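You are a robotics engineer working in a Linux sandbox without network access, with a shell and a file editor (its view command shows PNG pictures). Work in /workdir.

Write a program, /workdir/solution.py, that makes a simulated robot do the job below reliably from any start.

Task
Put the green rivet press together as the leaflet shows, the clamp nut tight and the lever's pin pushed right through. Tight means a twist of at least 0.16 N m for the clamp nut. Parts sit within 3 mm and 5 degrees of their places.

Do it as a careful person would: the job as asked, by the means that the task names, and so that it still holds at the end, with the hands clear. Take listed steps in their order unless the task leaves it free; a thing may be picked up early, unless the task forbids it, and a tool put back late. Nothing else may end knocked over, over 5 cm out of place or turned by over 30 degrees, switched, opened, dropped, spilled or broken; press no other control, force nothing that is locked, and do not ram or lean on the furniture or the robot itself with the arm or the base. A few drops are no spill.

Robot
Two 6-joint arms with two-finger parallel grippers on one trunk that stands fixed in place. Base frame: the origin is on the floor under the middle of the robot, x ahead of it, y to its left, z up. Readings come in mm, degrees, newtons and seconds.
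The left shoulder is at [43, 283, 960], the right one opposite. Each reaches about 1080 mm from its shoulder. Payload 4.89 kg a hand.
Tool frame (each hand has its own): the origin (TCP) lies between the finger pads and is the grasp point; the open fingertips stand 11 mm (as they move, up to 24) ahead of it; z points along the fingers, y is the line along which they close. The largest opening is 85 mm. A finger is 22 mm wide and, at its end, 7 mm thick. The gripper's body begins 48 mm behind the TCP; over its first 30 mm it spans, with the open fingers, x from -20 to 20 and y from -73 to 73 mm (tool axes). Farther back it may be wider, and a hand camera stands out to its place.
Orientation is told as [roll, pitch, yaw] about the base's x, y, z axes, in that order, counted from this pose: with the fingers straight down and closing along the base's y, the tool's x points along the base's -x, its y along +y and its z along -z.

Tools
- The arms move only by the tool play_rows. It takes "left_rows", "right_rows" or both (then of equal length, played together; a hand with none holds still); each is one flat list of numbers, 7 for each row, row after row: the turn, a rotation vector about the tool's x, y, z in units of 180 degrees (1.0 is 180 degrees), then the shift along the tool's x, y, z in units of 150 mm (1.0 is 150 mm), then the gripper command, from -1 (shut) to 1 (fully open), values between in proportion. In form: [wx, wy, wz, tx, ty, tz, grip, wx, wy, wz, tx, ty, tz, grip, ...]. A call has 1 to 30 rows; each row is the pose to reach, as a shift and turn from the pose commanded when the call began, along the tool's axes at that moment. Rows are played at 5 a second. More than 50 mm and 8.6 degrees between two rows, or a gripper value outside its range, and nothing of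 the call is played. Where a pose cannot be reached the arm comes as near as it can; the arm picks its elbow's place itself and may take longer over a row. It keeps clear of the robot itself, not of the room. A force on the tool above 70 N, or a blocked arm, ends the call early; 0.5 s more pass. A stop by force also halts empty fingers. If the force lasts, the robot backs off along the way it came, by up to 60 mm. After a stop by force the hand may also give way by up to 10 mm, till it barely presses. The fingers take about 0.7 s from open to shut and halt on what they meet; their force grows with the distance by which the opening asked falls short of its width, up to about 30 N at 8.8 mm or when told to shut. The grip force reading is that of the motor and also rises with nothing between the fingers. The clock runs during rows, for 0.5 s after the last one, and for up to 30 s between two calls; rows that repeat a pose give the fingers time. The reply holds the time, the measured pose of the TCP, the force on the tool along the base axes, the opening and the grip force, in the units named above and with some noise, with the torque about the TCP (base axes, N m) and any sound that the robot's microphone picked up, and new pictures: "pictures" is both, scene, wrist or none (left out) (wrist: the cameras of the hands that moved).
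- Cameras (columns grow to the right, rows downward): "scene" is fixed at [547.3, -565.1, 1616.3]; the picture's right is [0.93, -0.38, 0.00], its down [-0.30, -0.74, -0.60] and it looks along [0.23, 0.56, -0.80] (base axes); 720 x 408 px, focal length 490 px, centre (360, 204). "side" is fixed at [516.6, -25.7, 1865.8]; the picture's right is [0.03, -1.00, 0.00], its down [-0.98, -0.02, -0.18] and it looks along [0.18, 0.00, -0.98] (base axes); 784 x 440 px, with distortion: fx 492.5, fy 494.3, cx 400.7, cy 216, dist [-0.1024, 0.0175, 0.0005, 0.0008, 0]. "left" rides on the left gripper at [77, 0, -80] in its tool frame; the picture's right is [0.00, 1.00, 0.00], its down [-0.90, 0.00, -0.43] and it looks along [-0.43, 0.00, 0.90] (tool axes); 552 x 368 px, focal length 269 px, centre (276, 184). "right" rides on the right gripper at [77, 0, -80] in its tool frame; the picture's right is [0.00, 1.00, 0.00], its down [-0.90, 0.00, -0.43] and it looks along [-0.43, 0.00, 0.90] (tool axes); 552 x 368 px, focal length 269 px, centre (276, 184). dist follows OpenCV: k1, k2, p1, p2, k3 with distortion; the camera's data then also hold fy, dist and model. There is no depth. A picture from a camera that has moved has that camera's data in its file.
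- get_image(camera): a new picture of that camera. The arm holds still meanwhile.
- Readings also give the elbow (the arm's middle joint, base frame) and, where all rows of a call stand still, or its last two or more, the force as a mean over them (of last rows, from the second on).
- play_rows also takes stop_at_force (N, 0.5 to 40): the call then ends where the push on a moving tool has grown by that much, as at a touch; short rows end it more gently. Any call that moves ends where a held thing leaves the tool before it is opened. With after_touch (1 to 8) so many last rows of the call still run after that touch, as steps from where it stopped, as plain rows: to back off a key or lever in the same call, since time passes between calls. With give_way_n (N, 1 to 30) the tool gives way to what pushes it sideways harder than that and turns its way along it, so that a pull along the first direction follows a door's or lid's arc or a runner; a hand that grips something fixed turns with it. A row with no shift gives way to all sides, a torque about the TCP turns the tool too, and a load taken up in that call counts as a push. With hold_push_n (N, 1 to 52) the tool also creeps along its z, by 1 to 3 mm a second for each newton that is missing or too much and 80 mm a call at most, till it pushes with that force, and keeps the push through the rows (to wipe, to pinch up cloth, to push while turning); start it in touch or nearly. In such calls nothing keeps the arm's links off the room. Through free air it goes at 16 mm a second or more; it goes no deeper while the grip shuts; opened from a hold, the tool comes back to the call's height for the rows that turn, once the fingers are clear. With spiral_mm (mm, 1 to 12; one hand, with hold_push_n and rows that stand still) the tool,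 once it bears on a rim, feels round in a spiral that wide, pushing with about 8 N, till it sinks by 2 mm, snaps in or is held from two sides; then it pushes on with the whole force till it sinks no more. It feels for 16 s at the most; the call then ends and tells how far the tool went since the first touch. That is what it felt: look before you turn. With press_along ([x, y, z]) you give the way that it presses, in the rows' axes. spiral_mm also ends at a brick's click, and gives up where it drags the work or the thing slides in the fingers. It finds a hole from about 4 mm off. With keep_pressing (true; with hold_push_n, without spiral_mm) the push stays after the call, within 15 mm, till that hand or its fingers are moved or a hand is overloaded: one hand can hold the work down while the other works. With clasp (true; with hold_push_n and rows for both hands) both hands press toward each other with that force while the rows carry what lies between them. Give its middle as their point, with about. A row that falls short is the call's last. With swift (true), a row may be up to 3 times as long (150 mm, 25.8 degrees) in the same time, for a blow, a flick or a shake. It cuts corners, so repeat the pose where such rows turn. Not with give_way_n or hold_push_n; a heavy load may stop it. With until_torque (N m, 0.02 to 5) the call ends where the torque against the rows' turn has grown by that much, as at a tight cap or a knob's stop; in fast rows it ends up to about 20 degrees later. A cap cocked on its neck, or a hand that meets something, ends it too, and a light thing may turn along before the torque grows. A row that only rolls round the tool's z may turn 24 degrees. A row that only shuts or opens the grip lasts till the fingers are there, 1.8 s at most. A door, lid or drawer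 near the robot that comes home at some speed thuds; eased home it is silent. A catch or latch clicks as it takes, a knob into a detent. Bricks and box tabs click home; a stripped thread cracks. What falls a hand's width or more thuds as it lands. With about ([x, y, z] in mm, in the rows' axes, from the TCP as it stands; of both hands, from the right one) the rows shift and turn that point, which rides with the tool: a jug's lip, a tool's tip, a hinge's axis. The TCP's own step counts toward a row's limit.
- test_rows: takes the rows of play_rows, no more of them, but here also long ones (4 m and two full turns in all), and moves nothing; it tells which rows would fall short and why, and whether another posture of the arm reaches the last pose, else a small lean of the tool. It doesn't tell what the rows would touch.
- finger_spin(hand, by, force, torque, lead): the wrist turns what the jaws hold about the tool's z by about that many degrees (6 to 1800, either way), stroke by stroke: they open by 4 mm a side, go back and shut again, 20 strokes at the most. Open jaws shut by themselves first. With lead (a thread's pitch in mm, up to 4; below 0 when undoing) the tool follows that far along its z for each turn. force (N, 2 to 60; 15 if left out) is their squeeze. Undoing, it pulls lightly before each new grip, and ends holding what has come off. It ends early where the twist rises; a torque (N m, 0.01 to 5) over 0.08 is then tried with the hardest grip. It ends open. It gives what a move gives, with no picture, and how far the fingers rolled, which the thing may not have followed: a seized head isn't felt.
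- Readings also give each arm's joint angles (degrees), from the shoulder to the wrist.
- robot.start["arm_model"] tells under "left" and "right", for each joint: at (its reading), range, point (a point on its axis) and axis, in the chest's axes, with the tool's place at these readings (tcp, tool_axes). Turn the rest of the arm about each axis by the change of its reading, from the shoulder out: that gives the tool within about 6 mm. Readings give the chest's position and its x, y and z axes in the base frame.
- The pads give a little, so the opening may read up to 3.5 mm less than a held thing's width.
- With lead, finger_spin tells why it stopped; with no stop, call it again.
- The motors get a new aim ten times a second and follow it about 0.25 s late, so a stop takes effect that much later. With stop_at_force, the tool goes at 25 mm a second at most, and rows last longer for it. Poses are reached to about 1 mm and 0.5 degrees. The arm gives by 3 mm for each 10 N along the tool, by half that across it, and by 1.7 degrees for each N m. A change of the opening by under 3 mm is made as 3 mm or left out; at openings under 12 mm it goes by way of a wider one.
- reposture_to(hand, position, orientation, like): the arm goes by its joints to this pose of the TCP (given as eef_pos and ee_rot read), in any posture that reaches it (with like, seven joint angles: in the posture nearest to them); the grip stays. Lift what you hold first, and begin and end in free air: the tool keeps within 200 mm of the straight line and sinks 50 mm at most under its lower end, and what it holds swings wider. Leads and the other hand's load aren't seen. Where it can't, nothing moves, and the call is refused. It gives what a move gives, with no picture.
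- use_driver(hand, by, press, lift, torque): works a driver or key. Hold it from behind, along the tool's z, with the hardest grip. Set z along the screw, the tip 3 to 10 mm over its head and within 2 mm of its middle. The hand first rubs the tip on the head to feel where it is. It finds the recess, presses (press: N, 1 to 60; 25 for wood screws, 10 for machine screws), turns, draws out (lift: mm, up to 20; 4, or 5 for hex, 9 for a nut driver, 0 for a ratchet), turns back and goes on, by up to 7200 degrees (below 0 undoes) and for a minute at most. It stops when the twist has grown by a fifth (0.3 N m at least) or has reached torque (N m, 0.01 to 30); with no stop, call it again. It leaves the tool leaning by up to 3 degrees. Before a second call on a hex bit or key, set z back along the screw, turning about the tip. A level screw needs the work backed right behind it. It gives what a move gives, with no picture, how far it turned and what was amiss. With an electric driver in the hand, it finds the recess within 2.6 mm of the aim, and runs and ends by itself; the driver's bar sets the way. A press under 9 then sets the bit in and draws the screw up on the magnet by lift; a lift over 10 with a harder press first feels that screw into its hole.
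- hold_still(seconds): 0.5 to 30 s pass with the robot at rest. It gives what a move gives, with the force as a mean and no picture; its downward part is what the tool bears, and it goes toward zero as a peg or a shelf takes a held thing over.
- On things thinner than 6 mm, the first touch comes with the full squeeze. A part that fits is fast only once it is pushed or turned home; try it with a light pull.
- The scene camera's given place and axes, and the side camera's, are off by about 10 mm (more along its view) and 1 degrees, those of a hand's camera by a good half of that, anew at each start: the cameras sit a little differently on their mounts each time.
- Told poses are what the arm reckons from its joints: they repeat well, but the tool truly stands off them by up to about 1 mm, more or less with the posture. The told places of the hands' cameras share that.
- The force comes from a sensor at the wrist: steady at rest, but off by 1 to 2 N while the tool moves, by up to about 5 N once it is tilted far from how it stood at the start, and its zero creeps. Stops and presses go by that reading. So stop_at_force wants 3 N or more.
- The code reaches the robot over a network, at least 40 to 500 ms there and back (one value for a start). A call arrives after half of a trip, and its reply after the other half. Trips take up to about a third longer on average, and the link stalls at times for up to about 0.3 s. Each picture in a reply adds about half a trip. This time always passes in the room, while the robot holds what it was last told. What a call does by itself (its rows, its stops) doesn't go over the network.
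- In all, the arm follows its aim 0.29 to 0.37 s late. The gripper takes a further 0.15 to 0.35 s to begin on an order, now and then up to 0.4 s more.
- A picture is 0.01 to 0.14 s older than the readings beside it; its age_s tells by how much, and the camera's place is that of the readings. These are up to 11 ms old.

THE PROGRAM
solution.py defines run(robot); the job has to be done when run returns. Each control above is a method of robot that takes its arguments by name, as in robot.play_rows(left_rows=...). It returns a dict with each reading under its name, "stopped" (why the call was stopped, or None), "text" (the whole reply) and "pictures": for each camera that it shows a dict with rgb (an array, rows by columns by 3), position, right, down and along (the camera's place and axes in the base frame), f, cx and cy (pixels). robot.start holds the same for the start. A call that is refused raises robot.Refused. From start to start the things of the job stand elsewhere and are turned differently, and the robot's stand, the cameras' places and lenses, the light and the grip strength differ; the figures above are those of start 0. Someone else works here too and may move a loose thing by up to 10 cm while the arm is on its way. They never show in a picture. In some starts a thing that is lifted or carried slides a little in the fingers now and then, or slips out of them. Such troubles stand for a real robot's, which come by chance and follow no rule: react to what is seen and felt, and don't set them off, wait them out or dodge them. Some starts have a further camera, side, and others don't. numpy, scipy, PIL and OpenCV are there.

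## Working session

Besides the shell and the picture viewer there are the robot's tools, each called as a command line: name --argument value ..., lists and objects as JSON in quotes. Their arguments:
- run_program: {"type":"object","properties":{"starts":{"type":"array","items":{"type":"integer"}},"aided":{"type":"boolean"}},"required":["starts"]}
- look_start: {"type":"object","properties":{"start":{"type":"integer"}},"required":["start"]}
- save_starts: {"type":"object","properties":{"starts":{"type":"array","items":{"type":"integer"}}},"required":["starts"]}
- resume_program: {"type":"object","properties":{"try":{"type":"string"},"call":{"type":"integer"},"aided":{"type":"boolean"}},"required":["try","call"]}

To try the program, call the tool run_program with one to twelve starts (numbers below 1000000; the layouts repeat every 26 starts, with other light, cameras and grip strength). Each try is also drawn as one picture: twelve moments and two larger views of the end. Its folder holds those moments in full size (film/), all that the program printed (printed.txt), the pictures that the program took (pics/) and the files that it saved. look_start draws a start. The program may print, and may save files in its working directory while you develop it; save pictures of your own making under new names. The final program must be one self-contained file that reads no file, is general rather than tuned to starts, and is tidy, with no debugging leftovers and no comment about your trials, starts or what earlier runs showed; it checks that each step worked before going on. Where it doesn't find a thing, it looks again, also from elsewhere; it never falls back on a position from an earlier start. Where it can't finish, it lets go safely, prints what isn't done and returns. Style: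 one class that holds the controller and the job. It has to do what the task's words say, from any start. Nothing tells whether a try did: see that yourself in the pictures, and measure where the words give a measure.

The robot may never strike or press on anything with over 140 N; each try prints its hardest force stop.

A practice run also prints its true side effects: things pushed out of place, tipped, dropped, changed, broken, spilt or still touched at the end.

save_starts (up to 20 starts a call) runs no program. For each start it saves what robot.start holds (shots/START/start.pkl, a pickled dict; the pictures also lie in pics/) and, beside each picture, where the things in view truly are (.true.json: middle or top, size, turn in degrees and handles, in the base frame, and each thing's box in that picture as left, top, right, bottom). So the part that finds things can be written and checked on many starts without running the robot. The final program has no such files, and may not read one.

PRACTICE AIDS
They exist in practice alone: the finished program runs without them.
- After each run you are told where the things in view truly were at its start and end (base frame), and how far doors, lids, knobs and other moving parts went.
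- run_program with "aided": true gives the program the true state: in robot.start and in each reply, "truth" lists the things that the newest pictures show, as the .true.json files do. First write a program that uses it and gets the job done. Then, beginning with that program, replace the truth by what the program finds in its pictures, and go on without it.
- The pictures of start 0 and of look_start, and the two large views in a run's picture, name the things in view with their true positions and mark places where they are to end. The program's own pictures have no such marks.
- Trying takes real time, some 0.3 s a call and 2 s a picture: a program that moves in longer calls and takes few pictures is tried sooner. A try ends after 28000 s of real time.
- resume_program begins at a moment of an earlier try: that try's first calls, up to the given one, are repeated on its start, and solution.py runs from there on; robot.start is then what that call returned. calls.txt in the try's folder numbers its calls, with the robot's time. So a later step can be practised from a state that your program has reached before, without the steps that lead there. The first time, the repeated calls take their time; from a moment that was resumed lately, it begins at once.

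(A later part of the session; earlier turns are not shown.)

```bash
cd /workdir; cat src/4_vision.py
```

```text
    # ------------------------------------------------------------ seeing

    def look(self, hand):
        """Takes a picture with a hand's camera. A hand's first picture has to show mostly bench."""
        shot = self.robot.get_image(camera=hand)['pictures'][hand]
        rgb, told = shot['rgb'].astype(np.float32), camera_pose(shot)
        bench = self.bench_colour.setdefault(hand, np.median(rgb[90:230, 130:420], axis=(0, 1)))
        tools = {side: self.tool(side) for side in HANDS}
        tools[hand] = told @ invert(self.mount[hand])
        image = cv2.GaussianBlur(rgb * np.float32(130 / bench.mean()), (0, 0), 0.6)
        slopes = np.stack([cv2.Sobel(image, -1, *order) / 8 for order in ((1, 0), (0, 1))], axis=-1)
        return SimpleNamespace(hand=hand, told=told, offset=np.zeros(3), tools=tools,
                               gaps={side: round(self.gap(side)) for side in HANDS},
                               focal=shot['f'], centre=np.array([shot['cx'], shot['cy']]) - 0.5,
                               size=np.array(rgb.shape[1::-1]), colours=colour_maps(rgb, bench),
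                               image=image, slopes=slopes)

    def eye(self, view):
        return shift(view.offset) @ view.told @ self.mount_error[view.hand]

    def project(self, view, points):
        """The pixels of points, and which of them lie in the picture."""
        local = apply(invert(self.eye(view)), points)
        pixels = view.focal * local[..., :2] / np.maximum(local[..., 2:], 1) + view.centre
        return pixels, (local[..., 2] > 20) & (pixels > 3).all(-1) & (pixels < view.size - 4).all(-1)

    def blockers(self, view, names):
        """The hands and these things as groups of solids, each with its pose and a margin."""
        groups = [(hand_solids(view.gaps[side])[:-2 if side == view.hand else None], view.tools[side], 1.0)
                  for side in HANDS]
        return groups + [(SHAPES[name].solids, self.where[name], -1.2) for name in names]

    def in_sight(self, view, name, pose, points, own=True):
        eye = self.eye(view)[:3, 3]
        seen = self.project(view, points)[1]
        groups = self.blockers(view, set(self.where) - {name}) + own * [(SHAPES[name].solids, pose, -0.25)]
        for solids, frame, margin in groups:
            back = invert(frame)
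            seen[seen] = ~screened(solids, apply(back, points[seen]), apply(back, eye), margin)
        return seen

    def unexplained(self, view, name=None):
        """The pixels that show neither a hand nor a known thing that might be taken for this one."""
        colour = name and SHAPES[name].solids[0].colour
        alike = {colour, 'paper', 'wood' if name != 'die' else None}
        others = [other for other in self.where
                  if other != name and alike & {solid.colour for solid in SHAPES[other].solids}]
        free = np.ones(view.size[::-1], np.uint8)
        for solids, frame, _ in self.blockers(view, others):
            for solid in solids:
                corners = apply(frame, np.vstack(solid.corners))
                if apply(invert(self.eye(view)), corners)[:, 2].min() > 5:
                    cv2.fillConvexPoly(free, cv2.convexHull(self.project(view, corners)[0].astype(np.int32)), 0)
        return cv2.erode(free, np.ones((4, 4), np.uint8))

    def visible_edges(self, view, name, pose):
        """Points on the edges of a thing that a picture should show distinctly, with pixels and normals."""
        points, directions, numbers = outline_of(SHAPES[name], apply(invert(pose), self.eye(view)[:3, 3]))
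        points, directions = apply(pose, points), directions @ pose[:3, :3].T
        wanted = 0.08 * np.minimum(np.bincount(numbers), EDGE_WORTH).sum()
        keep = self.in_sight(view, name, pose, points)
        points, numbers = points[keep], numbers[keep]
        pixels = self.project(view, points)[0]
        along = unit(self.project(view, points + 0.1 * directions[keep])[0] - pixels)
        normals = along[:, ::-1] * [1, -1]
        one, two = cKDTree(pixels).query_pairs(6, output_type='ndarray').T
        twins = ((numbers[one] != numbers[two]) & (abs((along[one] * along[two]).sum(1)) > 0.9)
                 & (abs(((pixels[one] - pixels[two]) * normals[one]).sum(1)) < 2.5))
        keep = ~np.isin(np.arange(len(points)), [one[twins], two[twins]])
        eye, points, normals, numbers = self.eye(view), points[keep], normals[keep], numbers[keep]
        local = apply(invert(eye), points)
        inward = -(normals * local[:, :2]).sum(1) / local[:, 2]
        pull = np.column_stack([normals, inward]) * view.focal / local[:, 2:] @ eye[:3, :3].T
        return SimpleNamespace(points=points, pixels=pixels[keep], normals=normals, pull=pull, wanted=wanted,
                               shares=np.minimum(1, EDGE_WORTH / np.bincount(numbers)[numbers]))

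    def match(self, view, name, pose, reach):
        """Pairs the visible edges of a thing at this pose with edges in the picture."""
        edges = self.visible_edges(view, name, pose)
        image, colour = view.image, SHAPES[name].solids[0].colour
        if reach > 3 and colour != 'wood':
            image = np.dstack([image, 100 * view.colours[COLOURS.index(colour)]])
        edges.misses, strengths = nearest_edges(image, edges.pixels, edges.normals, reach)
        edges.weights = ramp(strengths, 4, 20)
        return edges

    def scan(self, name, views, pose, directions):
        """Slides a thing over a plane and returns the few poses at which its edges meet the most contrast."""
        offsets = np.mgrid[-16:17, -16:17].reshape(2, -1).T @ directions * 0.6 * SHAPES[name].step
        scores = np.zeros(len(offsets))
        for view in views:
            edges = self.visible_edges(view, name, pose)
            pixels, inside = self.project(view, edges.points + offsets[:, None])
            columns, rows = np.moveaxis((pixels + 0.5) * inside[..., None], -1, 0).astype(int)
            across = (view.slopes[rows, columns] @ edges.normals[:, :, None])[..., 0]
            scores += (inside * ramp(length(across), 3, 16)) @ edges.shares
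        grid = scores.reshape(33, 33).astype(np.float32)
        peaks = np.flatnonzero(grid == cv2.dilate(grid, np.ones((3, 3))))
        return [shift(offsets[peak]) @ pose for peak in peaks[np.argsort(-scores[peaks])[:3]]]

    def refine(self, name, pose, views, slack, axes=np.eye(4), reaches=(6, 4, 2.5, 1.5, 1.5)):
        """Fits a thing's edges to pictures. Slack is how far it may shift along and turn about the axes."""
        frame = axes.copy()
        frame[:3, 3] = apply(pose, SHAPES[name].middle)
        inside, twist = invert(frame) @ pose, np.zeros(6)
        for reach in reaches:
            found = [self.match(view, name, pose, reach) for view in views]
            jacobian = np.vstack([leverage(edges, frame @ shift(twist[:3])) for edges in found])
            step, support = robust_step(jacobian, found, slack, twist, reach, PICTURE_WORTH)
            twist += step
            pose = frame @ nudge(twist) @ inside
        return SimpleNamespace(pose=pose, support=support)

    def likeness(self, name, poses, views, masks=None):
        """How well the colours on and around a thing agree with the pictures; with masks, for many poses."""
        form, chance = SHAPES[name], np.random.default_rng(0)
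        spots, labels = form.skin, form.colours
        if form.solids[0].colour == 'wood':
            spots = np.vstack([edge for edge in form.edges if edge[0, 2] > form.corners[:, 2].min()])
            spots[:, 3:] = 0, 0, 1
        chosen = chance.permutation(len(spots))[:140 if len(poses) > 200 else 400]
        halo = chance.permutation(form.halo[abs(form.halo[:, 3:] @ poses[0, 2, :3]) < 0.5, :3])[:24]
        turned = np.swapaxes(poses[:, :3, :3], 1, 2)
        points = np.vstack([spots[chosen, :3], halo]) @ turned + poses[:, None, :3, 3]
        normals, own = spots[chosen, 3:] @ turned, len(chosen)
        labels = np.append(labels[chosen], [form.colours[0]] * len(halo))
        mirrors = labels[:own] == np.where(normals[..., 2] < 0.5, COLOURS.index('steel'), -1)
        mirrors |= labels[:own] == np.where(normals[..., 2] > 0.9, COLOURS.index('brass'), -1)
        agreed, asked = np.zeros((2, *points.shape[:2]))
        for number, view in enumerate(views):
            pixels, inside = self.project(view, points)
            columns, rows = np.moveaxis((pixels + 0.5) * inside[..., None], -1, 0).astype(int)
            sight = unit(self.eye(view)[:3, 3] - form.middle @ turned - poses[:, :3, 3])
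            weight = 1.0 * inside * (masks[number][rows, columns] if masks else
                                     self.in_sight(view, name, poses[0], points[0], own=False))
            weight[:, :own] *= np.maximum((normals @ sight[..., None])[..., 0], 0) * ~mirrors
            agreed += weight * view.colours[labels, rows, columns]
            asked += weight
        on = agreed[:, :own].sum(1) / (asked[:, :own].sum(1) + 0.04 * (~mirrors).sum(1) + 0.1)
        return on * (1 - (agreed[:, own:].sum(1) + 1) / (asked[:, own:].sum(1) + 2))

    def coverage(self, views, masks, colour, points):
        """How much of a colour the pictures show around each point."""
        agreed, asked = np.zeros((2, len(points)))
        for view, mask in zip(views, masks):
            pixels, inside = self.project(view, points)
            columns, rows = ((pixels + 0.5) * inside[:, None]).astype(int).T
            amount = cv2.blur(view.colours[COLOURS.index(colour)].astype(np.float32) * mask, (9, 9))
            agreed += inside * mask[rows, columns] * amount[rows, columns]
            asked += inside * mask[rows, columns]
        return agreed / (asked + 0.3)

    def outline_bench(self, views, height):
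        grid = np.moveaxis(np.mgrid[350:1500:10, -1000:1000:10, height:height + 1], 0, -1)
        share = self.coverage(views, [self.unexplained(view) for view in views], 'bench', grid.reshape(-1, 3))
        area = cv2.morphologyEx((share > 0.6).astype(np.uint8).reshape(grid.shape[:2]), cv2.MORPH_OPEN, np.ones((5, 5)))
        _, pieces, sizes, _ = cv2.connectedComponentsWithStats(area)
        top = grid[pieces == 1 + sizes[1:, cv2.CC_STAT_AREA].argmax()][:, 0, :2]
        self.bench = prism('bench', cv2.boxPoints(cv2.minAreaRect(top.astype(np.float32))), 0, height)

    def search(self, name, views, resting, floor, yaws=range(0, 360, 15)):
        """The likeliest poses of a thing that rests in this attitude at this height, by colour."""
        form, masks = SHAPES[name], [self.unexplained(view, name) for view in views]
        landmark = apply(resting, np.vstack(form.solids[0].corners).mean(0))
        drop = floor - apply(resting, form.corners)[:, 2].min()
        resting = shift(*-landmark[:2], drop) @ resting
        cell, (low, high) = 2 * form.step, np.percentile(self.bench.outline, [0, 100], axis=0)
        spots = np.mgrid[low[0]:high[0]:cell, low[1]:high[1]:cell, 1:2].reshape(3, -1).T
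        away = np.min([length((spots - shoulder)[:, :2]) for shoulder in self.shoulder.values()], axis=0)
        spots = spots[(distance([self.bench], spots) < 0) & (away < 1000 + form.span)]
        spots[:, 2] = landmark[2] + drop
        yaws = [0] if name in ROUND and abs(resting[2, 2]) > 0.99 else yaws
        spots = spots[np.argsort(-self.coverage(views, masks, form.solids[0].colour, spots))[:6000 // len(yaws)]]
        places = np.array([(x, y, yaw) for x, y, _ in spots for yaw in yaws])

        scores, best = self.likeness(name, flat_poses(places) @ resting, views, masks), []
        chance = np.random.default_rng(0)
        for _ in range(6):
            place = places[scores.argmax()]
            scores[(length(places[:, :2] - place[:2]) < 25) & (abs(wrap(places[:, 2] - place[2])) < 50)] = -1
            for size in (1, 0.5, 0.25):
                tries = place + size * chance.normal(size=(100, 3)) * [cell, cell, 8 * (len(yaws) > 1)]
                tries[0] = place
                worth = self.likeness(name, flat_poses(tries) @ resting, views, masks)
                place = tries[worth.argmax()]
            best.append((worth.max(), flat_poses(place[None])[0] @ resting))
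        return [pose for _, pose in sorted(best, key=lambda found: -found[0])[:4]]

    def showing(self, views, point):
        """The three nearest pictures that show a point."""
        views = sorted(views, key=lambda view: length(view.told[:3, 3] - point))
        return [view for view in views if self.project(view, point[None])[1][0]][:3]

    def fits(self, name, views, guesses, slack, axes=None):
        """Fits each guessed pose to the pictures; the fit that they bear out best comes first."""
        fits = []
        for guess in guesses:
            near = self.showing(views, apply(guess, SHAPES[name].middle))
            fit = self.refine(name, guess, near if near and name != 'leaflet' else views, slack,
                              turn('z', bearing(guess[:3, 0])) if axes is None else axes)
            fit.colour = self.likeness(name, fit.pose[None], views)[0]
            fit.worth = (0.1 + fit.colour) * fit.support ** 2
            fits.append(fit)
        return sorted(fits, key=lambda fit: -fit.worth)

    def polish(self, name, views, guesses):
        """Fits a resting thing from the guessed poses, then from likely ones around the best of them."""
        slack = (15, 15, 0.5, 25, 0.7, 15) if name == 'lever' else (15, 15, 0.3, 0.2, 0.2, 15)
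        likely = []
        for fit in self.fits(name, views, guesses, slack)[:3]:
            near = self.showing(views, apply(fit.pose, SHAPES[name].middle))
            likely += [fit.pose] + self.scan(name, near, fit.pose, np.eye(3)[:2])
        return self.fits(name, views, likely, slack)[0]

    def find_fixture(self, name, views):
        """The pose of the leaflet, the die's block or the lever's cradle that the pictures bear out best."""
        floor, yaw = self.bench.high, bearing(self.where['base'][:3, 0])
        if name == 'block':
            guesses = [shift(apply(self.where['die'], (0, 0, 14))) @ turn('z', angle) for angle in range(0, 360, 30)]
        elif name == 'cradle':
            guesses = [pose @ shift(along, 0, 0) for pose in self.search(name, views, np.eye(4), floor, [yaw])
                       for along in (-24, -12, 0, 12, 24)]
            guesses.append(shift(*apply(self.where['lever'], (68, 0, 0))[:2], floor) @ turn('z', yaw))
        else:
            guesses = self.search(name, views, np.eye(4), floor, range(-45, 46, 15))
        return self.polish(name, views, guesses)

    def find(self, name, views, fallen=False):
        """The pose of a resting part that the pictures bear out best."""
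        fits, thickest = [], np.vstack(SHAPES[name].solids[0].corners).mean(0)
        for resting, height in RESTS[name] + fallen * FALLS[name]:
            fits.append(self.polish(name, views, self.search(name, views, resting, self.bench.high + height)))
            if name not in ROUND or abs(resting[2, 2]) < 0.9:
                pose = fits[-1].pose
                fits.append(self.polish(name, views, [about(apply(pose, thickest), turn('z', 180)) @ pose]))
        return max(fits, key=lambda fit: fit.worth)

    def calibrate(self, views, base, twists):
        """Fits the base's pose together with the twists by which the cameras sit off their told places."""
        twists, offsets = np.array(twists, float), np.zeros((len(views), 3))
        for reach, give in ((14, 6), (10, 6), (7, 4), (4, 2), (2.5, 0.5), (1.5, 0.4), (1.5, 0.4)):
            self.mount_error = {hand: nudge(twist) for hand, twist in zip(HANDS, twists)}
            blocks, found = [], []
            for number, view in enumerate(views):
                view.offset = offsets[number]
                edges = self.match(view, 'base', base, reach)
                block = np.zeros((len(edges.misses), 18 + offsets.size))
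                first = 6 + 6 * HANDS.index(view.hand)
                block[:, :6] = leverage(edges, base)
                block[:, first:first + 6] = -leverage(edges, self.eye(view))
                block[:, 18 + 3 * number:21 + 3 * number] = -edges.pull
                blocks.append(block)
                found.append(edges)
            slack = [50, 50, 50, 0.01, 0.01, 20] + [6, 6, 8, 0.6, 0.6, 0.6] * 2 + [give] * offsets.size
            strain = np.concatenate([np.zeros(6), twists.ravel(), offsets.ravel()])
            step, support = robust_step(np.vstack(blocks), found, slack, strain, reach)
            base = base @ nudge(step[:6] * [1, 1, 1, 0, 0, 1])
            twists += step[6:18].reshape(2, 6)
            offsets += step[18:].reshape(-1, 3)
        return SimpleNamespace(base=base, twists=twists, support=support)

    def viewpoint(self, hand, target, veer, lean):
        """A free pose within reach from which a hand's camera looks at a point from well above, or None."""
        heading, cloud = bearing(target - self.shoulder[hand]), self.obstacles(hand)
        for tilt, far in product((0, 10, 20, 30, 40), range(230, 400, 20)):
            pose = (shift(target) @ turn('z', heading) @ turn('y', -tilt) @ attitude(veer, lean)
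                    @ shift(-apply(self.mount[hand], (0, 0, far))))
            posture = self.posture(hand, pose)
            if (pose[2, 3] > self.bench.high + 160 and posture.stretch < 795 and abs(posture.roll) < 168
                    and self.clearance(hand, pose, WIDE, cloud) >= 25):
                return pose
        return None

    def look_at(self, target, veer=0, lean=0, hands=HANDS):
        """A close picture of a point, as a list that is empty if no free hand can take it."""
        for hand in sorted(hands, key=lambda side: length(target - self.shoulder[side])):
            if hand not in self.held:
                self.park(self.other(hand))
                pose = self.viewpoint(hand, target, veer, lean)
                if pose is not None:
                    self.opening[hand] = WIDE
                    self.travel(hand, pose)
                    return [self.look(hand)]
        return []

    def look_across(self, hand, name):
        """Brings a hand's camera to where it best tells how the other hand's load stands before its place."""
        pose, view = self.where[name], self.look(self.other(hand))
        self.opening[hand] = self.opening[hand] if hand in self.held else 30
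        gap, cloud = round(self.gap(hand)) if hand in self.held else 30, self.obstacles(hand)
        cloud = np.vstack([cloud, cloud - np.append(self.places(name)[1], 0)])

        def knowledge(picture):
            rows = leverage(self.visible_edges(picture, name, pose), pose)
            return rows.T @ rows / max(1, len(rows) / PICTURE_WORTH)

        known, options = knowledge(view) + np.eye(6) / 25, [(np.inf, self.aim[hand])]
        for yaw, lean, far in product(range(-90, 91, 15), (20, 30, 40), (140, 170, 210, 260)):
            tool = shift(pose[:3, 3]) @ attitude(yaw, lean) @ shift(-apply(self.mount[hand], (0, -0.2 * far, far)))
            posture = self.posture(hand, tool)
            if (posture.stretch < 795 and abs(posture.roll) < 165
                    and self.clearance(hand, tool, gap, cloud, self.held.get(hand)) >= 20):
                picture = SimpleNamespace(**{**vars(view), 'hand': hand, 'told': tool @ self.mount[hand],
                                             'tools': {**view.tools, hand: tool}, 'gaps': {**view.gaps, hand: gap}})
                options.append((np.trace(np.linalg.inv(known + knowledge(picture))[:3, :3]), tool))
        self.travel(hand, min(options, key=lambda option: option[0])[1])

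    def overview(self, aside=0):
        """Pictures of the whole bench from above."""
        views = []
        for hand in HANDS:
            side = np.sign(self.shoulder[hand][1])
            if hand in self.held:
                continue
            self.park(self.other(hand))
            self.opening[hand] = WIDE
            for x, y, z, yaw, lean in ((690, 330, 1090, 0, 0), (850, 370, 1050, -90, 0), (660, 130, 1110, 0, 28)):
                self.travel(hand, shift(x, side * (y + aside) + 50, z) @ attitude(side * yaw, lean))
                views.append(self.look(hand))
        return views

    def locate(self, name, views):
        """Finds a resting part for sure. Pictures that it takes to that end are added to the views."""
        for number, veer in enumerate((0, 75, -75, None, 0, 140, -140, 40)):
            if views:
                fit = self.find(name, views, fallen=name in self.handled or number > 1)
                middle = apply(fit.pose, SHAPES[name].middle)
                close = [view for view in self.showing(views, middle) if length(view.told[:3, 3] - middle) < 300]
                if fit.support > 0.55 and fit.colour > 0.15 and len(close) > (name in self.handled):
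                    self.where[name] = fit.pose
                    return
            views += self.look_at(middle, veer) if views and veer is not None else self.overview(-90)
        raise RuntimeError(f'the {name} is not to be seen')

    def lose(self, name):
        """Notes that a part is no longer where it was thought to be."""
        self.last_seen[name] = np.append(apply(self.where.pop(name), SHAPES[name].middle)[:2], self.bench.high)

    def find_base(self):
        """Finds the bench, the leaflet, the base and how the cameras sit."""
        self.views, around = self.overview(), []
        self.outline_bench(self.views, 740)
        guesses = [self.search('base', self.views, np.eye(4), height)[0] for height in range(700, 781, 20)]
        self.where['base'] = guesses[2]
        self.where['leaflet'] = self.find_fixture('leaflet', self.views).pose
        middle = apply(guesses[2], (45, 0, 10))
        for hand, (veer, lean) in product(HANDS[::-1], ((-150, 0), (-75, -5), (0, 25), (75, -15), (150, 0))):
            around += self.look_at(middle, veer, lean, [hand])
        flip = about(SHAPES['base'].middle, turn('z', 180))
        fits = [self.calibrate(around, pose, np.zeros((2, 6))) for guess in guesses for pose in (guess, guess @ flip)]
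        fit = max(fits, key=lambda fit: fit.support)
        fit = self.calibrate(around, fit.base, fit.twists)
        if fit.support < 0.7:
            raise RuntimeError('the base is not to be seen')
        self.where['base'] = fit.base
        self.outline_bench(self.views, fit.base[2, 3] - 20)
        self.views += around[2::5]
        del self.where['leaflet']
        self.where['leaflet'] = self.find_fixture('leaflet', self.views).pose

    def find_parts(self):
        for name in ('head', 'lever', 'collar', 'guard', 'spring', 'nut', 'die', 'ram', 'pin'):
            if name not in self.where:
                self.locate(name, self.views)
        for name in ('block', 'cradle'):
            fit = self.find_fixture(name, self.views)
            if fit.support < 0.5:
                fit = self.find_fixture(name, self.views + self.look_at(apply(fit.pose, SHAPES[name].middle), 60))
            if fit.support > 0.42:
                self.where[name] = fit.pose
        self.views.clear()
```

```bash
cd /workdir; cat src/5_job.py
```

```text
    # ------------------------------------------------------------ handling

    def anchored_look(self, hand):
        """A picture whose camera is set right by the base in it, as the arm stands a little off its told pose."""
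        view, base = self.look(hand), self.where['base']
        fit = self.refine('base', base, [view], (0.6, 0.6, 0.6, 0.01, 0.01, 0.01), reaches=(4, 2.5, 1.5, 1.5))
        view.offset = base[:3, 3] - fit.pose[:3, 3]
        return view

    def head_yaw(self):
        return spin_of(invert(self.where['base']) @ self.where['head'])[2]

    def watch(self, *hands):
        """Pictures of the press by these hands; they also tell how the head stands in its play on the column."""
        views, base = [self.anchored_look(hand) for hand in hands], self.where['base']
        if 'head' in self.done:
            pose = base @ SEATS['head'].pose @ turn('z', self.head_yaw()) @ turn('y', 0.4)
            self.where['head'] = self.refine('head', pose, views, (0.5, 0.6, 0.4, 0.2, 0.4, 1.5), base).pose
        return views

    def holds(self, hand):
        return hand in self.held and abs(self.gap(hand) - self.held[hand].width + 0.7) < 3

    def aligned(self, pose, goal):
        """A round thing's pose, laid on the goal's axis with the least turn."""
        pose = spin(swing(pose[:3, 2], goal[:3, 2])) @ pose
        return shift(goal[:3, 3] - pose[:3, 3]) @ pose

    def apart(self, name, pose, other):
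        """The farthest that any point of a thing moves from one pose to another."""
        return length(apply(pose, SHAPES[name].corners) - apply(other, SHAPES[name].corners)).max()

    def pick(self, plan):
        """Takes a thing as planned, watching it on the way down; False if the plan no longer suits."""
        hand, name = plan.hand, plan.name
        self.park(self.other(hand))
        self.opening[hand] = plan.opening
        self.travel(hand, shift(0, 0, 55) @ self.where[name] @ plan.reach)
        for above, below in ((55, 22), (22, 0)):
            before, fit = self.where[name], self.polish(name, [self.look(hand)], [self.where[name]])
            if fit.support < 0.42 or fit.colour < 0.12:
                self.lose(name)
                self.move_by(hand, (0, 0, 40), pace=10)
                return False
            self.where[name] = pose = self.aligned(before, fit.pose) if name in ROUND else fit.pose
            if self.apart(name, before, pose) > 10 or self.taking(
                    hand, plan, pose, self.obstacles(without=name))[0] == np.inf:
                return False
            self.settle(hand, shift(0, 0, above) @ pose @ plan.reach)
            self.move(hand, shift(0, 0, below) @ pose @ plan.reach, pace=4, stop_at_force=5)
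            if self.tool(hand)[2, 3] - (pose @ plan.reach)[2, 3] > below + 2.5:
                self.lose(name)
                raise RuntimeError(f'the fingers met something on the way to the {name}')
        self.set_fingers(hand, 0)
        plan.origin, plan.trusted, plan.doubtful = self.where[name], plan.grip, False
        self.held[hand] = plan
        self.handled.add(name)
        if not self.holds(hand):
            raise RuntimeError(f'the fingers missed the {name}')
        self.move_by(hand, (0, 0, 20), pace=4)
        self.move_by(hand, (0, 0, 25), pace=10)
        self.check_hold(hand, [self.look(hand)])
        return True

    def check_hold(self, hand, views):
        """Measures the pose of what a hand holds. The first of the pictures is that hand's own."""
        load = self.held[hand]
        if not self.holds(hand):
            raise RuntimeError(f'the {load.name} has slipped out')
        tool = shift(views[0].offset) @ views[0].tools[hand]
        pose = tool @ invert(load.trusted)
        roll = 6 if load.name == 'lever' and load.width > 20 else 0.2
        fit = kept = self.refine(load.name, pose, views, (1, 0.5, 0.6, roll, 0.4, 0.15 + roll / 3), tool)
        if fit.support < 0.75:
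            pads, guesses = apply(tool, (0, 0, fingertip(load.width) - 6)), []
            for angle in (0, -3, 3, -7, 7, -14, 14, -24, 24):
                tilted = about(pads, spin(tool[:3, 1] * angle)) @ pose
                guesses += [tilted] + self.scan(load.name, views, tilted, tool[:3, [0, 2]].T)[:1]
            slid = self.fits(load.name, views, guesses, (3, 0.5, 3, roll, 3, 0.15 + roll / 3), tool)[0]
            fit = slid if slid.support > kept.support + 0.1 else kept
        if fit.support < 0.3:
            raise RuntimeError(f'the {load.name} does not sit right in the hand')
        load.grip, self.where[load.name] = invert(fit.pose) @ tool, fit.pose
        if len(views) > 1 or self.apart(load.name, pose, fit.pose) > 2:
            load.trusted, load.doubtful = load.grip, len(views) == 1
        return fit.pose

    def let_go(self, hand):
        self.set_fingers(hand, self.held.pop(hand).width + 9)

    def lower(self, hand, depth):
        """Lowers a load till it bears on something, lets go and lifts the hand."""
        self.move_by(hand, (0, 0, -depth), pace=2, stop_at_force=4)
        self.let_go(hand)
        self.move_by(hand, (0, 0, 50), pace=10)

    def set_down(self, hand, goal):
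        """Sets what a hand holds on the bench."""
        load = self.held[hand]
        self.travel(hand, shift(0, 0, 55) @ goal @ load.grip)
        self.check_hold(hand, [self.look(hand)])
        self.settle(hand, shift(0, 0, 55) @ goal @ load.grip)
        self.move_by(hand, (0, 0, -45), pace=5, stop_at_force=5)
        self.lower(hand, 16)

    def bring_near(self, name, hands):
        """A plan by which one of the hands takes a part to its place; if need be the part is shifted first."""
        for _ in range(6):
            if name not in self.where:
                self.locate(name, self.look_at(self.last_seen[name]))
            plan = self.plan(name, self.where[name], hands, *self.places(name))
            if plan:
                return plan
            plan = self.relay(name, hands)
            if self.pick(plan):
                self.set_down(plan.hand, plan.goal)
        raise RuntimeError(f'the {name} does not come within reach')

    def fetch(self, name, hands=HANDS):
        """Gets a part into one of the hands, gripped as its place needs it, and tells into which."""
        for _ in range(6):
            for hand, load in self.held.items():
                if load.name == name:
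                    return hand
            self.pick(self.bring_near(name, hands))
        raise RuntimeError(f'the {name} could not be taken')

    def present(self, hand):
        """Carries a part to just before its place."""
        load = self.held[hand]
        goals, way_out = self.places(load.name)
        bother, goal = self.best_goal(hand, load, goals, way_out, self.obstacles(without=load.name), {})
        if bother == np.inf:
            raise RuntimeError(f'the {load.name} sits too badly in the hand')
        self.travel(hand, shift(way_out) @ goal @ load.grip)

    def correct(self, hand, pose, share):
        """Moves a part seen at a pose to a share of the way out of its place; tells how far off it was."""
        name = self.held[hand].name
        goals, way_out = self.places(name)
        goal = shift(share * way_out) @ (self.aligned(pose, goals[0]) if name in ROUND else goals[0])
        self.move(hand, goal @ invert(pose) @ self.aim[hand], pace=3, twirl=2)
        return self.apart(name, pose, goal)

    def line_up(self, hand, *helpers):
        for _ in range(4):
            if self.correct(hand, self.check_hold(hand, self.watch(hand, *helpers)), 1) < 1.2:
                return

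    def stir(self, hand):
        """Leads the lever round in a widening circle, so that its hole passes before the pressing pin."""
        steps = np.arange(28)[:, None]
        offsets = 0.1 * steps * np.hstack([np.cos(0.8 * steps), 0 * steps, np.sin(0.8 * steps)])
        centre, axes = self.aim[hand], self.where['head'][:3, :3]
        self.follow(hand, [shift(axes @ offset) @ centre for offset in offsets] + [centre] * 2)

    def insert(self, hand, force=5, beyond=3):
        """Moves a lined-up part into its place, feeling for the way in if it meets a rim."""
        load = self.held[hand]
        depth, way_out = SEATS[load.name].depth, self.places(load.name)[1]
        inward, end = -unit(way_out), self.tool(hand)[:3, 3] - way_out

        def left():
            return (end - self.tool(hand)[:3, 3]) @ inward

        for share in (1, 1.5, 2):
            if share > 1 and load.name == 'pin' and left() < depth - 5:
                self.stir(self.other(hand))
            elif share > 1 and load.name != 'lever':
                self.follow(hand, [self.aim[hand]] * 3, hold_push_n=9, spiral_mm=3,
                            press_along=[float(part) for part in inward @ self.aim[hand][:3, :3]])
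            self.move_by(hand, inward * (left() + beyond), pace=2, stop_at_force=share * force)
            if not self.holds(hand):
                raise RuntimeError(f'the {load.name} has slipped out')
            if left() < min(3, 0.6 + depth / 2):
                return
        load.doubtful = True
        self.move_by(hand, inward * (left() - length(way_out)), pace=4)
        raise RuntimeError(f'the {load.name} does not go in')

    def sits(self, name, views, goal):
        """Tells whether a part is seen in its place. If it is seen close by, its pose is noted as well."""
        guesses = [shift(0, 0, height) @ goal for height in (0, 4)]
        fit = self.fits(name, views, guesses, (1, 1, 1.5, 1, 1, 1.5))[0]
        if fit.support < 0.4 or fit.colour < 0.1:
            return False
        self.where[name] = fit.pose
        return length(apply(fit.pose, SHAPES[name].middle) - apply(goal, SHAPES[name].middle)) < 2.5

    # ------------------------------------------------------------ the steps

    def fit(self, name):
        """Takes a part, sets it in its place and sees that it sits there."""
        if name in self.handled and name not in self.where:
            goal = self.places(name)[0][0]
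            if self.sits(name, self.look_at(goal[:3, 3], 50, 15) + self.look_at(goal[:3, 3], -50, 15), goal):
                return
        hand = self.fetch(name)
        helper = self.other(hand)
        self.park(helper)
        self.present(hand)
        self.line_up(hand)
        if self.held[hand].doubtful:
            self.look_across(helper, name)
            self.line_up(hand, helper)
            self.park(helper)
        self.insert(hand)
        self.let_go(hand)
        self.move_by(hand, (0, 0, 35), pace=8)
        if not self.sits(name, self.watch(hand), self.places(name)[0][0]):
            self.lose(name)
            raise RuntimeError(f'the {name} does not sit in its place')

    def twist(self, hand):
        """The torque with which something resists the hand's clockwise turn."""
        return self.reply[hand + '_wrist_torque'][2]

    def tighten(self):
        """Runs the nut down in quarter turns that keep the fingers clear of the fork, then nips it up."""
        base = self.where['base']
        options = [(hand, bearing(base[:3, 0]) + flip) for hand in HANDS for flip in (0, 180)]

        def on_nut(yaw, height):
            return shift(apply(base, (0, 0, height + 5))) @ attitude(yaw) @ shift(0, 0, -fingertip(41))

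        def strain(hand, yaw):
            postures = [self.posture(hand, on_nut(yaw + angle, 130)) for angle in (-50, 0, 50)]
            return postures[1].stretch + 1000 * (abs(postures[1].roll) > 118)

        hand, yaw = min(options, key=lambda option: strain(*option))
        height = apply(invert(base), self.where['nut'][:3, 3])[2]
        self.park(self.other(hand))
        self.opening[hand] = 52
        self.travel(hand, on_nut(yaw + 45, height + 30))
        base = shift(-self.anchored_look(hand).offset) @ base
        for _ in range(45):
            self.move(hand, on_nut(yaw + 45, height), pace=5, twirl=8.4)
            self.set_fingers(hand, 0)
            if abs(self.gap(hand) - 41) > 2.5:
                self.set_fingers(hand, 50)
                raise RuntimeError('the fingers missed the nut')
            height = max(90, height - PITCH / 4)
            self.where['nut'] = self.where['base'] @ shift(0, 0, height)
            free = self.move(hand, on_nut(yaw - 45, height), twirl=3.5 if height < 93 else 8.4, until_torque=0.095)
            self.set_fingers(hand, 50)
            if not free and self.nip_up(hand, yaw):
                self.move_by(hand, (0, 0, 35), pace=8)
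                if not self.sits('nut', self.watch(hand), self.where['base'] @ shift(0, 0, 90)):
                    raise RuntimeError('the nut is tight but not down on the head')
                return
        raise RuntimeError('the nut does not get tight')

    def nip_up(self, hand, yaw):
        """Turns the nut on by single degrees till it is tight, well short of stripping it."""
        left = wrap(bearing(-self.aim[hand][:3, 0]) - yaw) + 45
        if left < 45:
            self.move(hand, self.aim[hand] @ turn('z', -30 * ((90 - left) // 30)))
        slack = []
        for _ in range(6):
            self.follow(hand, [self.aim[hand]])
            slack.append(self.twist(hand))
        self.set_fingers(hand, 0)
        twists = [0, 0]
        while len(twists) < 45 and np.median(twists[-3:]) < TIGHT:
            self.follow(hand, [self.aim[hand] @ turn('z', 1)] * 2)
            twists.append(self.twist(hand) - np.mean(slack))
        self.set_fingers(hand, 50)
        return np.median(twists[-3:]) >= TIGHT

    def pin_standoff(self, hand):
        """How far the pin's head is seen to stand off the fork."""
        views = self.watch(hand)
        goals, way_out = self.places('pin')
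        goal, outward = self.aligned(self.where['pin'], goals[0]), unit(way_out)
        guesses = [shift(outward * far) @ goal for far in (0, 3, 6, 10, 15)]
        fit = self.fits('pin', views, guesses, (0.3, 3, 0.3, 0.3, 0.3, 0.3), self.where['head'])[0]
        self.where['pin'] = fit.pose
        return (fit.pose - goal)[:3, 3] @ outward

    def drive_home(self, hand):
        """Lets go of the pin once it is seen to be right through; if it isn't, takes it afresh and pushes on."""
        load, outward = self.held[hand], unit(self.places('pin')[1])
        self.let_go(hand)
        for _ in range(3):
            home = self.aim[hand]
            self.move_by(hand, 12 * outward + (0, 0, 25), pace=8)
            standoff = self.pin_standoff(hand)
            if standoff < 1.5:
                return True
            self.move(hand, shift((self.where['pin'] @ load.grip - home)[:3, 3] @ outward * outward) @ home, pace=4,
                      stop_at_force=6)
            self.set_fingers(hand, 0)
            self.move_by(hand, -outward * (standoff + 8), pace=2, stop_at_force=28)
            self.set_fingers(hand, load.width + 9)
        self.move_by(hand, 12 * outward + (0, 0, 25), pace=8)
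        return self.pin_standoff(hand) < 1.5

    def straighten(self, holder, watcher):
        """Turns the head by the lever to the middle of its play, and leaves the lever in line with it."""
        column, start, before = self.where['base'][:3, 3], self.aim[holder], self.where['lever']
        for _ in range(6):
            if abs(self.head_yaw()) < 0.6:
                break
            self.move(holder, about(column, turn('z', -self.head_yaw())) @ self.aim[holder], pace=1, stop_at_force=12)
            self.watch(watcher)
        askew = wrap(bearing(self.where['head'][:3, 0]) - bearing(before[:3, 0]))
        self.move(holder, about(column, turn('z', askew)) @ start, pace=1)

    def hang_lever(self):
        """One hand holds the lever in the fork while the other pushes the pin through."""
        handle = apply(self.places('lever')[0][0], (200, 0, 0))
        holder, pusher = sorted(HANDS, key=lambda hand: length(handle - self.shoulder[hand]) - length(
            self.where['base'][:3, 3] - self.shoulder[hand]))
        if not self.held:
            self.bring_near('lever', [holder])
        self.fetch('pin', [pusher])
        self.fetch('lever', [holder])
        self.park(pusher)
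        self.present(holder)
        self.look_across(pusher, 'lever')
        self.line_up(holder, pusher)
        self.insert(holder, force=3, beyond=0)
        lever = self.check_hold(holder, self.watch(holder, pusher))
        if length((lever - self.places('lever')[0][0])[:3, 3]) > 3:
            raise RuntimeError('the lever does not go into the fork')
        self.correct(holder, lever, 0)
        self.present(pusher)
        self.line_up(pusher)
        if not self.holds(holder):
            raise RuntimeError('the lever has slipped out')
        self.insert(pusher, force=13, beyond=8)
        self.done.add('lever')
        try:
            if self.drive_home(pusher):
                self.done.add('pin')
            self.straighten(holder, pusher)
        finally:
            self.let_go(holder)
            self.move_by(holder, (0, 0, 40), pace=8)

    # ------------------------------------------------------------ the whole job

    def recover(self):
        """Notes what has slipped out after a step has gone wrong, and lifts the hands."""
        for hand in HANDS:
            self.aim[hand] = self.tool(hand)
            if hand in self.held and not self.holds(hand):
                self.lose(self.held[hand].name)
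                self.let_go(hand)
            self.move(hand, self.within_reach(hand, shift(0, 0, 40) @ self.aim[hand]), pace=8, stop_at_force=15)

    def empty_hands(self):
        """Puts what the hands hold back where it lay or, failing that, on whatever is beneath."""
        for hand, load in list(self.held.items()):
            with suppress(*self.troubles):
                self.park(self.other(hand))
                self.set_down(hand, load.origin)
            if hand in self.held:
                self.aim[hand] = self.tool(hand)
                self.lower(hand, self.holds(hand) * (self.aim[hand][2, 3] - self.bench.high))
                self.lose(load.name)

    def attempt(self, title, step, *arguments):
        """Tries a step till it is done, now and then from a fresh grip, and tells whether it is."""
        for number in range(1, 10):
            try:
                step(*arguments)
                return True
            except self.troubles as trouble:
                print(f'{title}: {trouble}')
            with suppress(*self.troubles):
                self.recover()
                if number % 3 == 0:
                    self.empty_hands()
            if title in self.done:
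                return True
        return False

    def run(self):
        steps = [('finding the base', self.find_base), ('finding the parts', self.find_parts)]
        steps += [(name, self.fit, name) for name in ('die', 'guard', 'collar', 'head', 'nut')]
        steps += [('tightening', self.tighten), ('spring', self.fit, 'spring'), ('ram', self.fit, 'ram'),
                  ('lever', self.hang_lever)]
        for title, *step in steps:
            if title not in self.done:
                if not self.attempt(title, *step):
                    break
                self.done.add(title)
        for hand in HANDS:
            with suppress(*self.troubles):
                self.park(hand)
        undone = [title for title, *_ in steps + [('pin',)] if title not in self.done]
        print('Not done: ' + ', '.join(undone) if undone else 'The press is put together.')


def run(robot):
    RivetPress(robot).run()
```

```bash
cd /workdir; cat tools/dev.py; cat tools/build.sh tools/sub.py tools/log.sh
```

```text
# ======== development hooks (not part of the final program)
import sys, pickle, time, traceback, os
np.set_printoptions(precision=1, suppress=True, linewidth=200)

def true_poses(truth):
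    out={}
    for t in truth or []:
        n=t['name'].split()[-1]; out[n]=t
    return out

_print=print
def print(*a,**k):
    with open('log.txt','a') as f: _print(*a,file=f)
    t=' '.join(map(str,a))
    if any(w in t for w in('END','Not done')): _print(t[:200])

class Proxy:
    def __init__(s,r,n=0): s.r=r; s.n=n; s.start=r.start; s.Refused=r.Refused; s.truth={}; s.raw=None
    def __getattr__(s,k):
        f=getattr(s.r,k)
        def g(**kw):
            s.n+=1; rep=f(**kw)
            if k=='get_image': s.truth=true_poses(rep.get('truth')); s.raw=rep['pictures'][kw['camera']]
            else:
                if rep['stopped'] and 'as much as was asked' not in rep['stopped']: print('      STOP',s.n,rep['stopped'][:150])
                for key in rep:
                    if 'sound' in key and rep[key]: print('      SOUND',s.n,rep[key])
            return rep
        return g

class Dev(RivetPress):
    def say(s,*a): print(f'[{s.robot.n} {s.reply["time_s"]:.0f}s]',*a,flush=True)
    def err(s,n,pose):
        t=s.robot.truth.get(n)
        if t is None: return ''
        e=apply(pose,SHAPES[n].middle)-t['centre']
        return f"err {e} true {t['centre']} yaw {t['yaw']:.0f} tilt {t['tilt']}"
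    def look(s,hand):
        v=super().look(hand); v.n=s.robot.n; v.truth=s.robot.truth
        raw=dict(s.robot.raw); raw['rgb']=cv2.imencode('.jpg',raw['rgb'],[1,97,cv2.IMWRITE_JPEG_SAMPLING_FACTOR,cv2.IMWRITE_JPEG_SAMPLING_FACTOR_444])[1]
        pickle.dump(dict(pic=raw,hand=hand,tools=v.tools,gaps=v.gaps,truth=s.robot.truth,where=dict(s.where),mount=s.mount,mount_error=s.mount_error,bench=s.bench,bench_colour=s.bench_colour,held={h:vars(l).copy() for h,l in s.held.items()},done=list(s.done)),open(f'view{v.n:04d}.pkl','wb'))
        return v
    def anchored_look(s,hand):
        v=super().anchored_look(hand); s.say('    anchor',hand,v.offset); return v
    def find(s,name,views,fallen=False):
        t=time.time(); f=super().find(name,views,fallen); m=apply(f.pose,SHAPES[name].middle)
        tr=[v.truth[name] for v in views if name in v.truth]
        s.say(f'  {"refind" if name in s.last_seen else "find"} {name} {m} up {f.pose[2,2]:.1f} views {len(views)} col {f.colour:.2f} sup {f.support:.2f}',f'err {m-tr[-1]["centre"]}' if tr else '',f'{time.time()-t:.0f}s'); return f
    def polish(s,name,views,g):
        f=super().polish(name,views,g)
        if sys._getframe(1).f_code.co_name=='pick': s.say(f'    polish {name} col {f.colour:.2f} sup {f.support:.2f}',s.err(name,f.pose))
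        return f
    def plan(s,name,pose,hands,goals,way):
        t=time.time(); p=super().plan(name,pose,hands,goals,way)
        if p:
            a=pose@p.reach; b=p.goal@p.grip; d=lambda T:f'yaw {bearing(T[:3,1])-90:.0f} lean {np.degrees(np.arcsin(T[:3,2]@np.cross(T[:3,1],[0,0,1]))):.0f}'
            s.say(f'  plan {name} {p.hand} cost {p.cost:.1f} open {p.opening} w {p.width} pick {a[:3,3]} {d(a)} -> {b[:3,3]} {d(b)} {time.time()-t:.0f}s')
        else: s.say(f'  plan {name} none {time.time()-t:.0f}s')
        return p
    def refine(s,*a,**k):
        s.lastfit=super().refine(*a,**k); return s.lastfit
    def check_hold(s,hand,views):
        g=s.held[hand].trusted; p=super().check_hold(hand,views); n=s.held[hand].name; m=SHAPES[n].middle
        d=apply(invert(s.held[hand].grip),m)-apply(invert(g),m)
        sup=s.refine(n,p,views,[.01]*6,reaches=(1.5,)).support
        s.say(f'    hold {n} gap {s.gap(hand)} shift {d} turn {spin_of(invert(s.held[hand].grip)@g)} sup {sup:.2f}','DOUBT'*s.held[hand].doubtful,s.err(n,p)); return p
    def watch(s,*hands):
        v=super().watch(*hands)
        if 'head' in s.done:
            r=invert(s.where['base'])@s.where['head']; s.say(f'    head {r[:3,3]} {spin_of(r)} sup {s.lastfit.support:.2f}',s.err('head',s.where['head']))
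        return v
    def correct(s,hand,pose,share):
        a=s.aim[hand]; r=super().correct(hand,pose,share); s.say(f'    correct {s.held[hand].name} {r:.2f}',s.aim[hand][:3,3]-a[:3,3],spin_of(s.aim[hand]@invert(a))); return r
    def insert(s,hand,**k):
        n=s.robot.n; p=s.tool(hand); name=s.held[hand].name; w=s.places(name)[1]
        try: super().insert(hand,**k)
        finally: s.say(f'  push {name} left {(s.tool(hand)[:3,3]-p[:3,3]+w)@unit(w):.1f} calls {s.robot.n-n}',s.reply[hand+'_ft_force'])
    def stir(s,hand): s.say('  STIR',s.tool(s.other(hand))[:3,3]); super().stir(hand)
    def look_across(s,hand,name):
        t=time.time(); super().look_across(hand,name); s.say('  ACROSS',name,s.reply[hand+'_eef_pos'],s.reply[hand+'_ee_rot'],f'{time.time()-t:.0f}s')
    def pin_standoff(s,hand):
        r=super().pin_standoff(hand); s.say(f'  standoff {r:.1f}',s.err('pin',s.where['pin'])); return r
    def lose(s,name): s.say('  LOSE',name,s.err(name,s.where[name])); super().lose(name)
    def fits(s,*a,**k):
        r=super().fits(*a,**k); s.lastbest=r[0]; return r
    def follow(s,hand,poses,**o):
        p=s.tool(hand); r=super().follow(hand,poses,**o)
        if 'spiral_mm' in o: s.say('  SPIRAL from',p[:3,3],'moved',s.tool(hand)[:3,3]-p[:3,3])
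        if 'until_torque' in o and not r: s.say('  torque stop',s.reply[hand+'_eef_pos'],s.reply[hand+'_ee_rot'],s.reply[hand+'_wrist_torque'])
        return r
    def twist(s,hand):
        t=super().twist(hand); s.tw.append(t); return t
    def nip_up(s,hand,yaw):
        s.tw=[]; r=super().nip_up(hand,yaw); s.say('  nip',r,' '.join(f'{t*100:.0f}' for t in s.tw)); return r
    def sits(s,name,views,goal):
        r=super().sits(name,views,goal); f=s.lastbest; m=SHAPES[name].middle
        s.say(f'  sits {name} {r} {apply(f.pose,m)-apply(goal,m)} sup {f.support:.2f} col {f.colour:.2f}',s.err(name,f.pose)); return r
    def find_base(s):
        super().find_base(); s.say('base',s.where['base'][:3,3],f"{bearing(s.where['base'][:3,0]):.2f}")
    def attempt(s,title,step,*a):
        s.follow('left',[s.aim['left']]) if s.where else None
        pickle.dump({k:v for k,v in vars(s).items() if k not in('robot','reply','troubles','views')},open(f'state{s.robot.n:04d}.pkl','wb'))
        s.say('STEP',step.__name__,*a,f'cpu {time.process_time():.0f}')
        def logged(*a):
            try: step(*a)
            except Exception as e: s.say('TROUBLE',repr(e)[:150],[f.name for f in traceback.extract_tb(e.__traceback__)][-4:]); raise
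        return super().attempt(title,logged,*a)

def run(robot):
    if RESUME:
        b=Dev.__new__(Dev); vars(b).update(pickle.loads(RESUME)); b.robot=Proxy(robot,RESUME_AT); b.reply=robot.start; b.troubles=RuntimeError,ValueError,robot.Refused; b.views=[]
    else: b=Dev(Proxy(robot))
    b.run(); b.say('END',f'cpu {time.process_time():.0f}')
#!/bin/bash
# build.sh final | dev [state.pkl]
cd /workdir
cat src/1_*.py src/2_*.py src/3_*.py src/4_*.py src/5_*.py > solution.py
if [ "$1" = dev ]; then
  cat tools/dev.py >> solution.py
  if [ -n "$2" ]; then python -c "
import sys,re,base64,zlib
print('import base64,zlib; RESUME=zlib.decompress(base64.b64decode(%r)); RESUME_AT=%d'%(base64.b64encode(zlib.compress(open('$2','rb').read())).decode(),int(re.findall(r'state(\d+)','$2')[0])))" >> solution.py
  else echo "RESUME=None" >> solution.py; fi
fi
python -c "import solution" && wc -l solution.py
def sub(f,a,b):
    f='/workdir/'+({'1':'src/1_shapes.py','2':'src/2_motion.py','3':'src/3_planning.py','4':'src/4_vision.py','5':'src/5_job.py','d':'tools/dev.py'}.get(f,f))
    s=open(f).read(); assert s.count(a)==1,(f,s.count(a),a); open(f,'w').write(s.replace(a,b))
#!/bin/bash
# log.sh run [grep pattern] : the dev log without the survey's finds
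grep -v ' find \|anchor' /workdir/runs/$1/log.txt | grep -E "${2:-.}" | sed 's/  */ /g; s/\[ /[/g; s/ \]/]/g; s/\.0,/,/g; s/\.0\]/]/g' | cut -c1-${3:-170}
```

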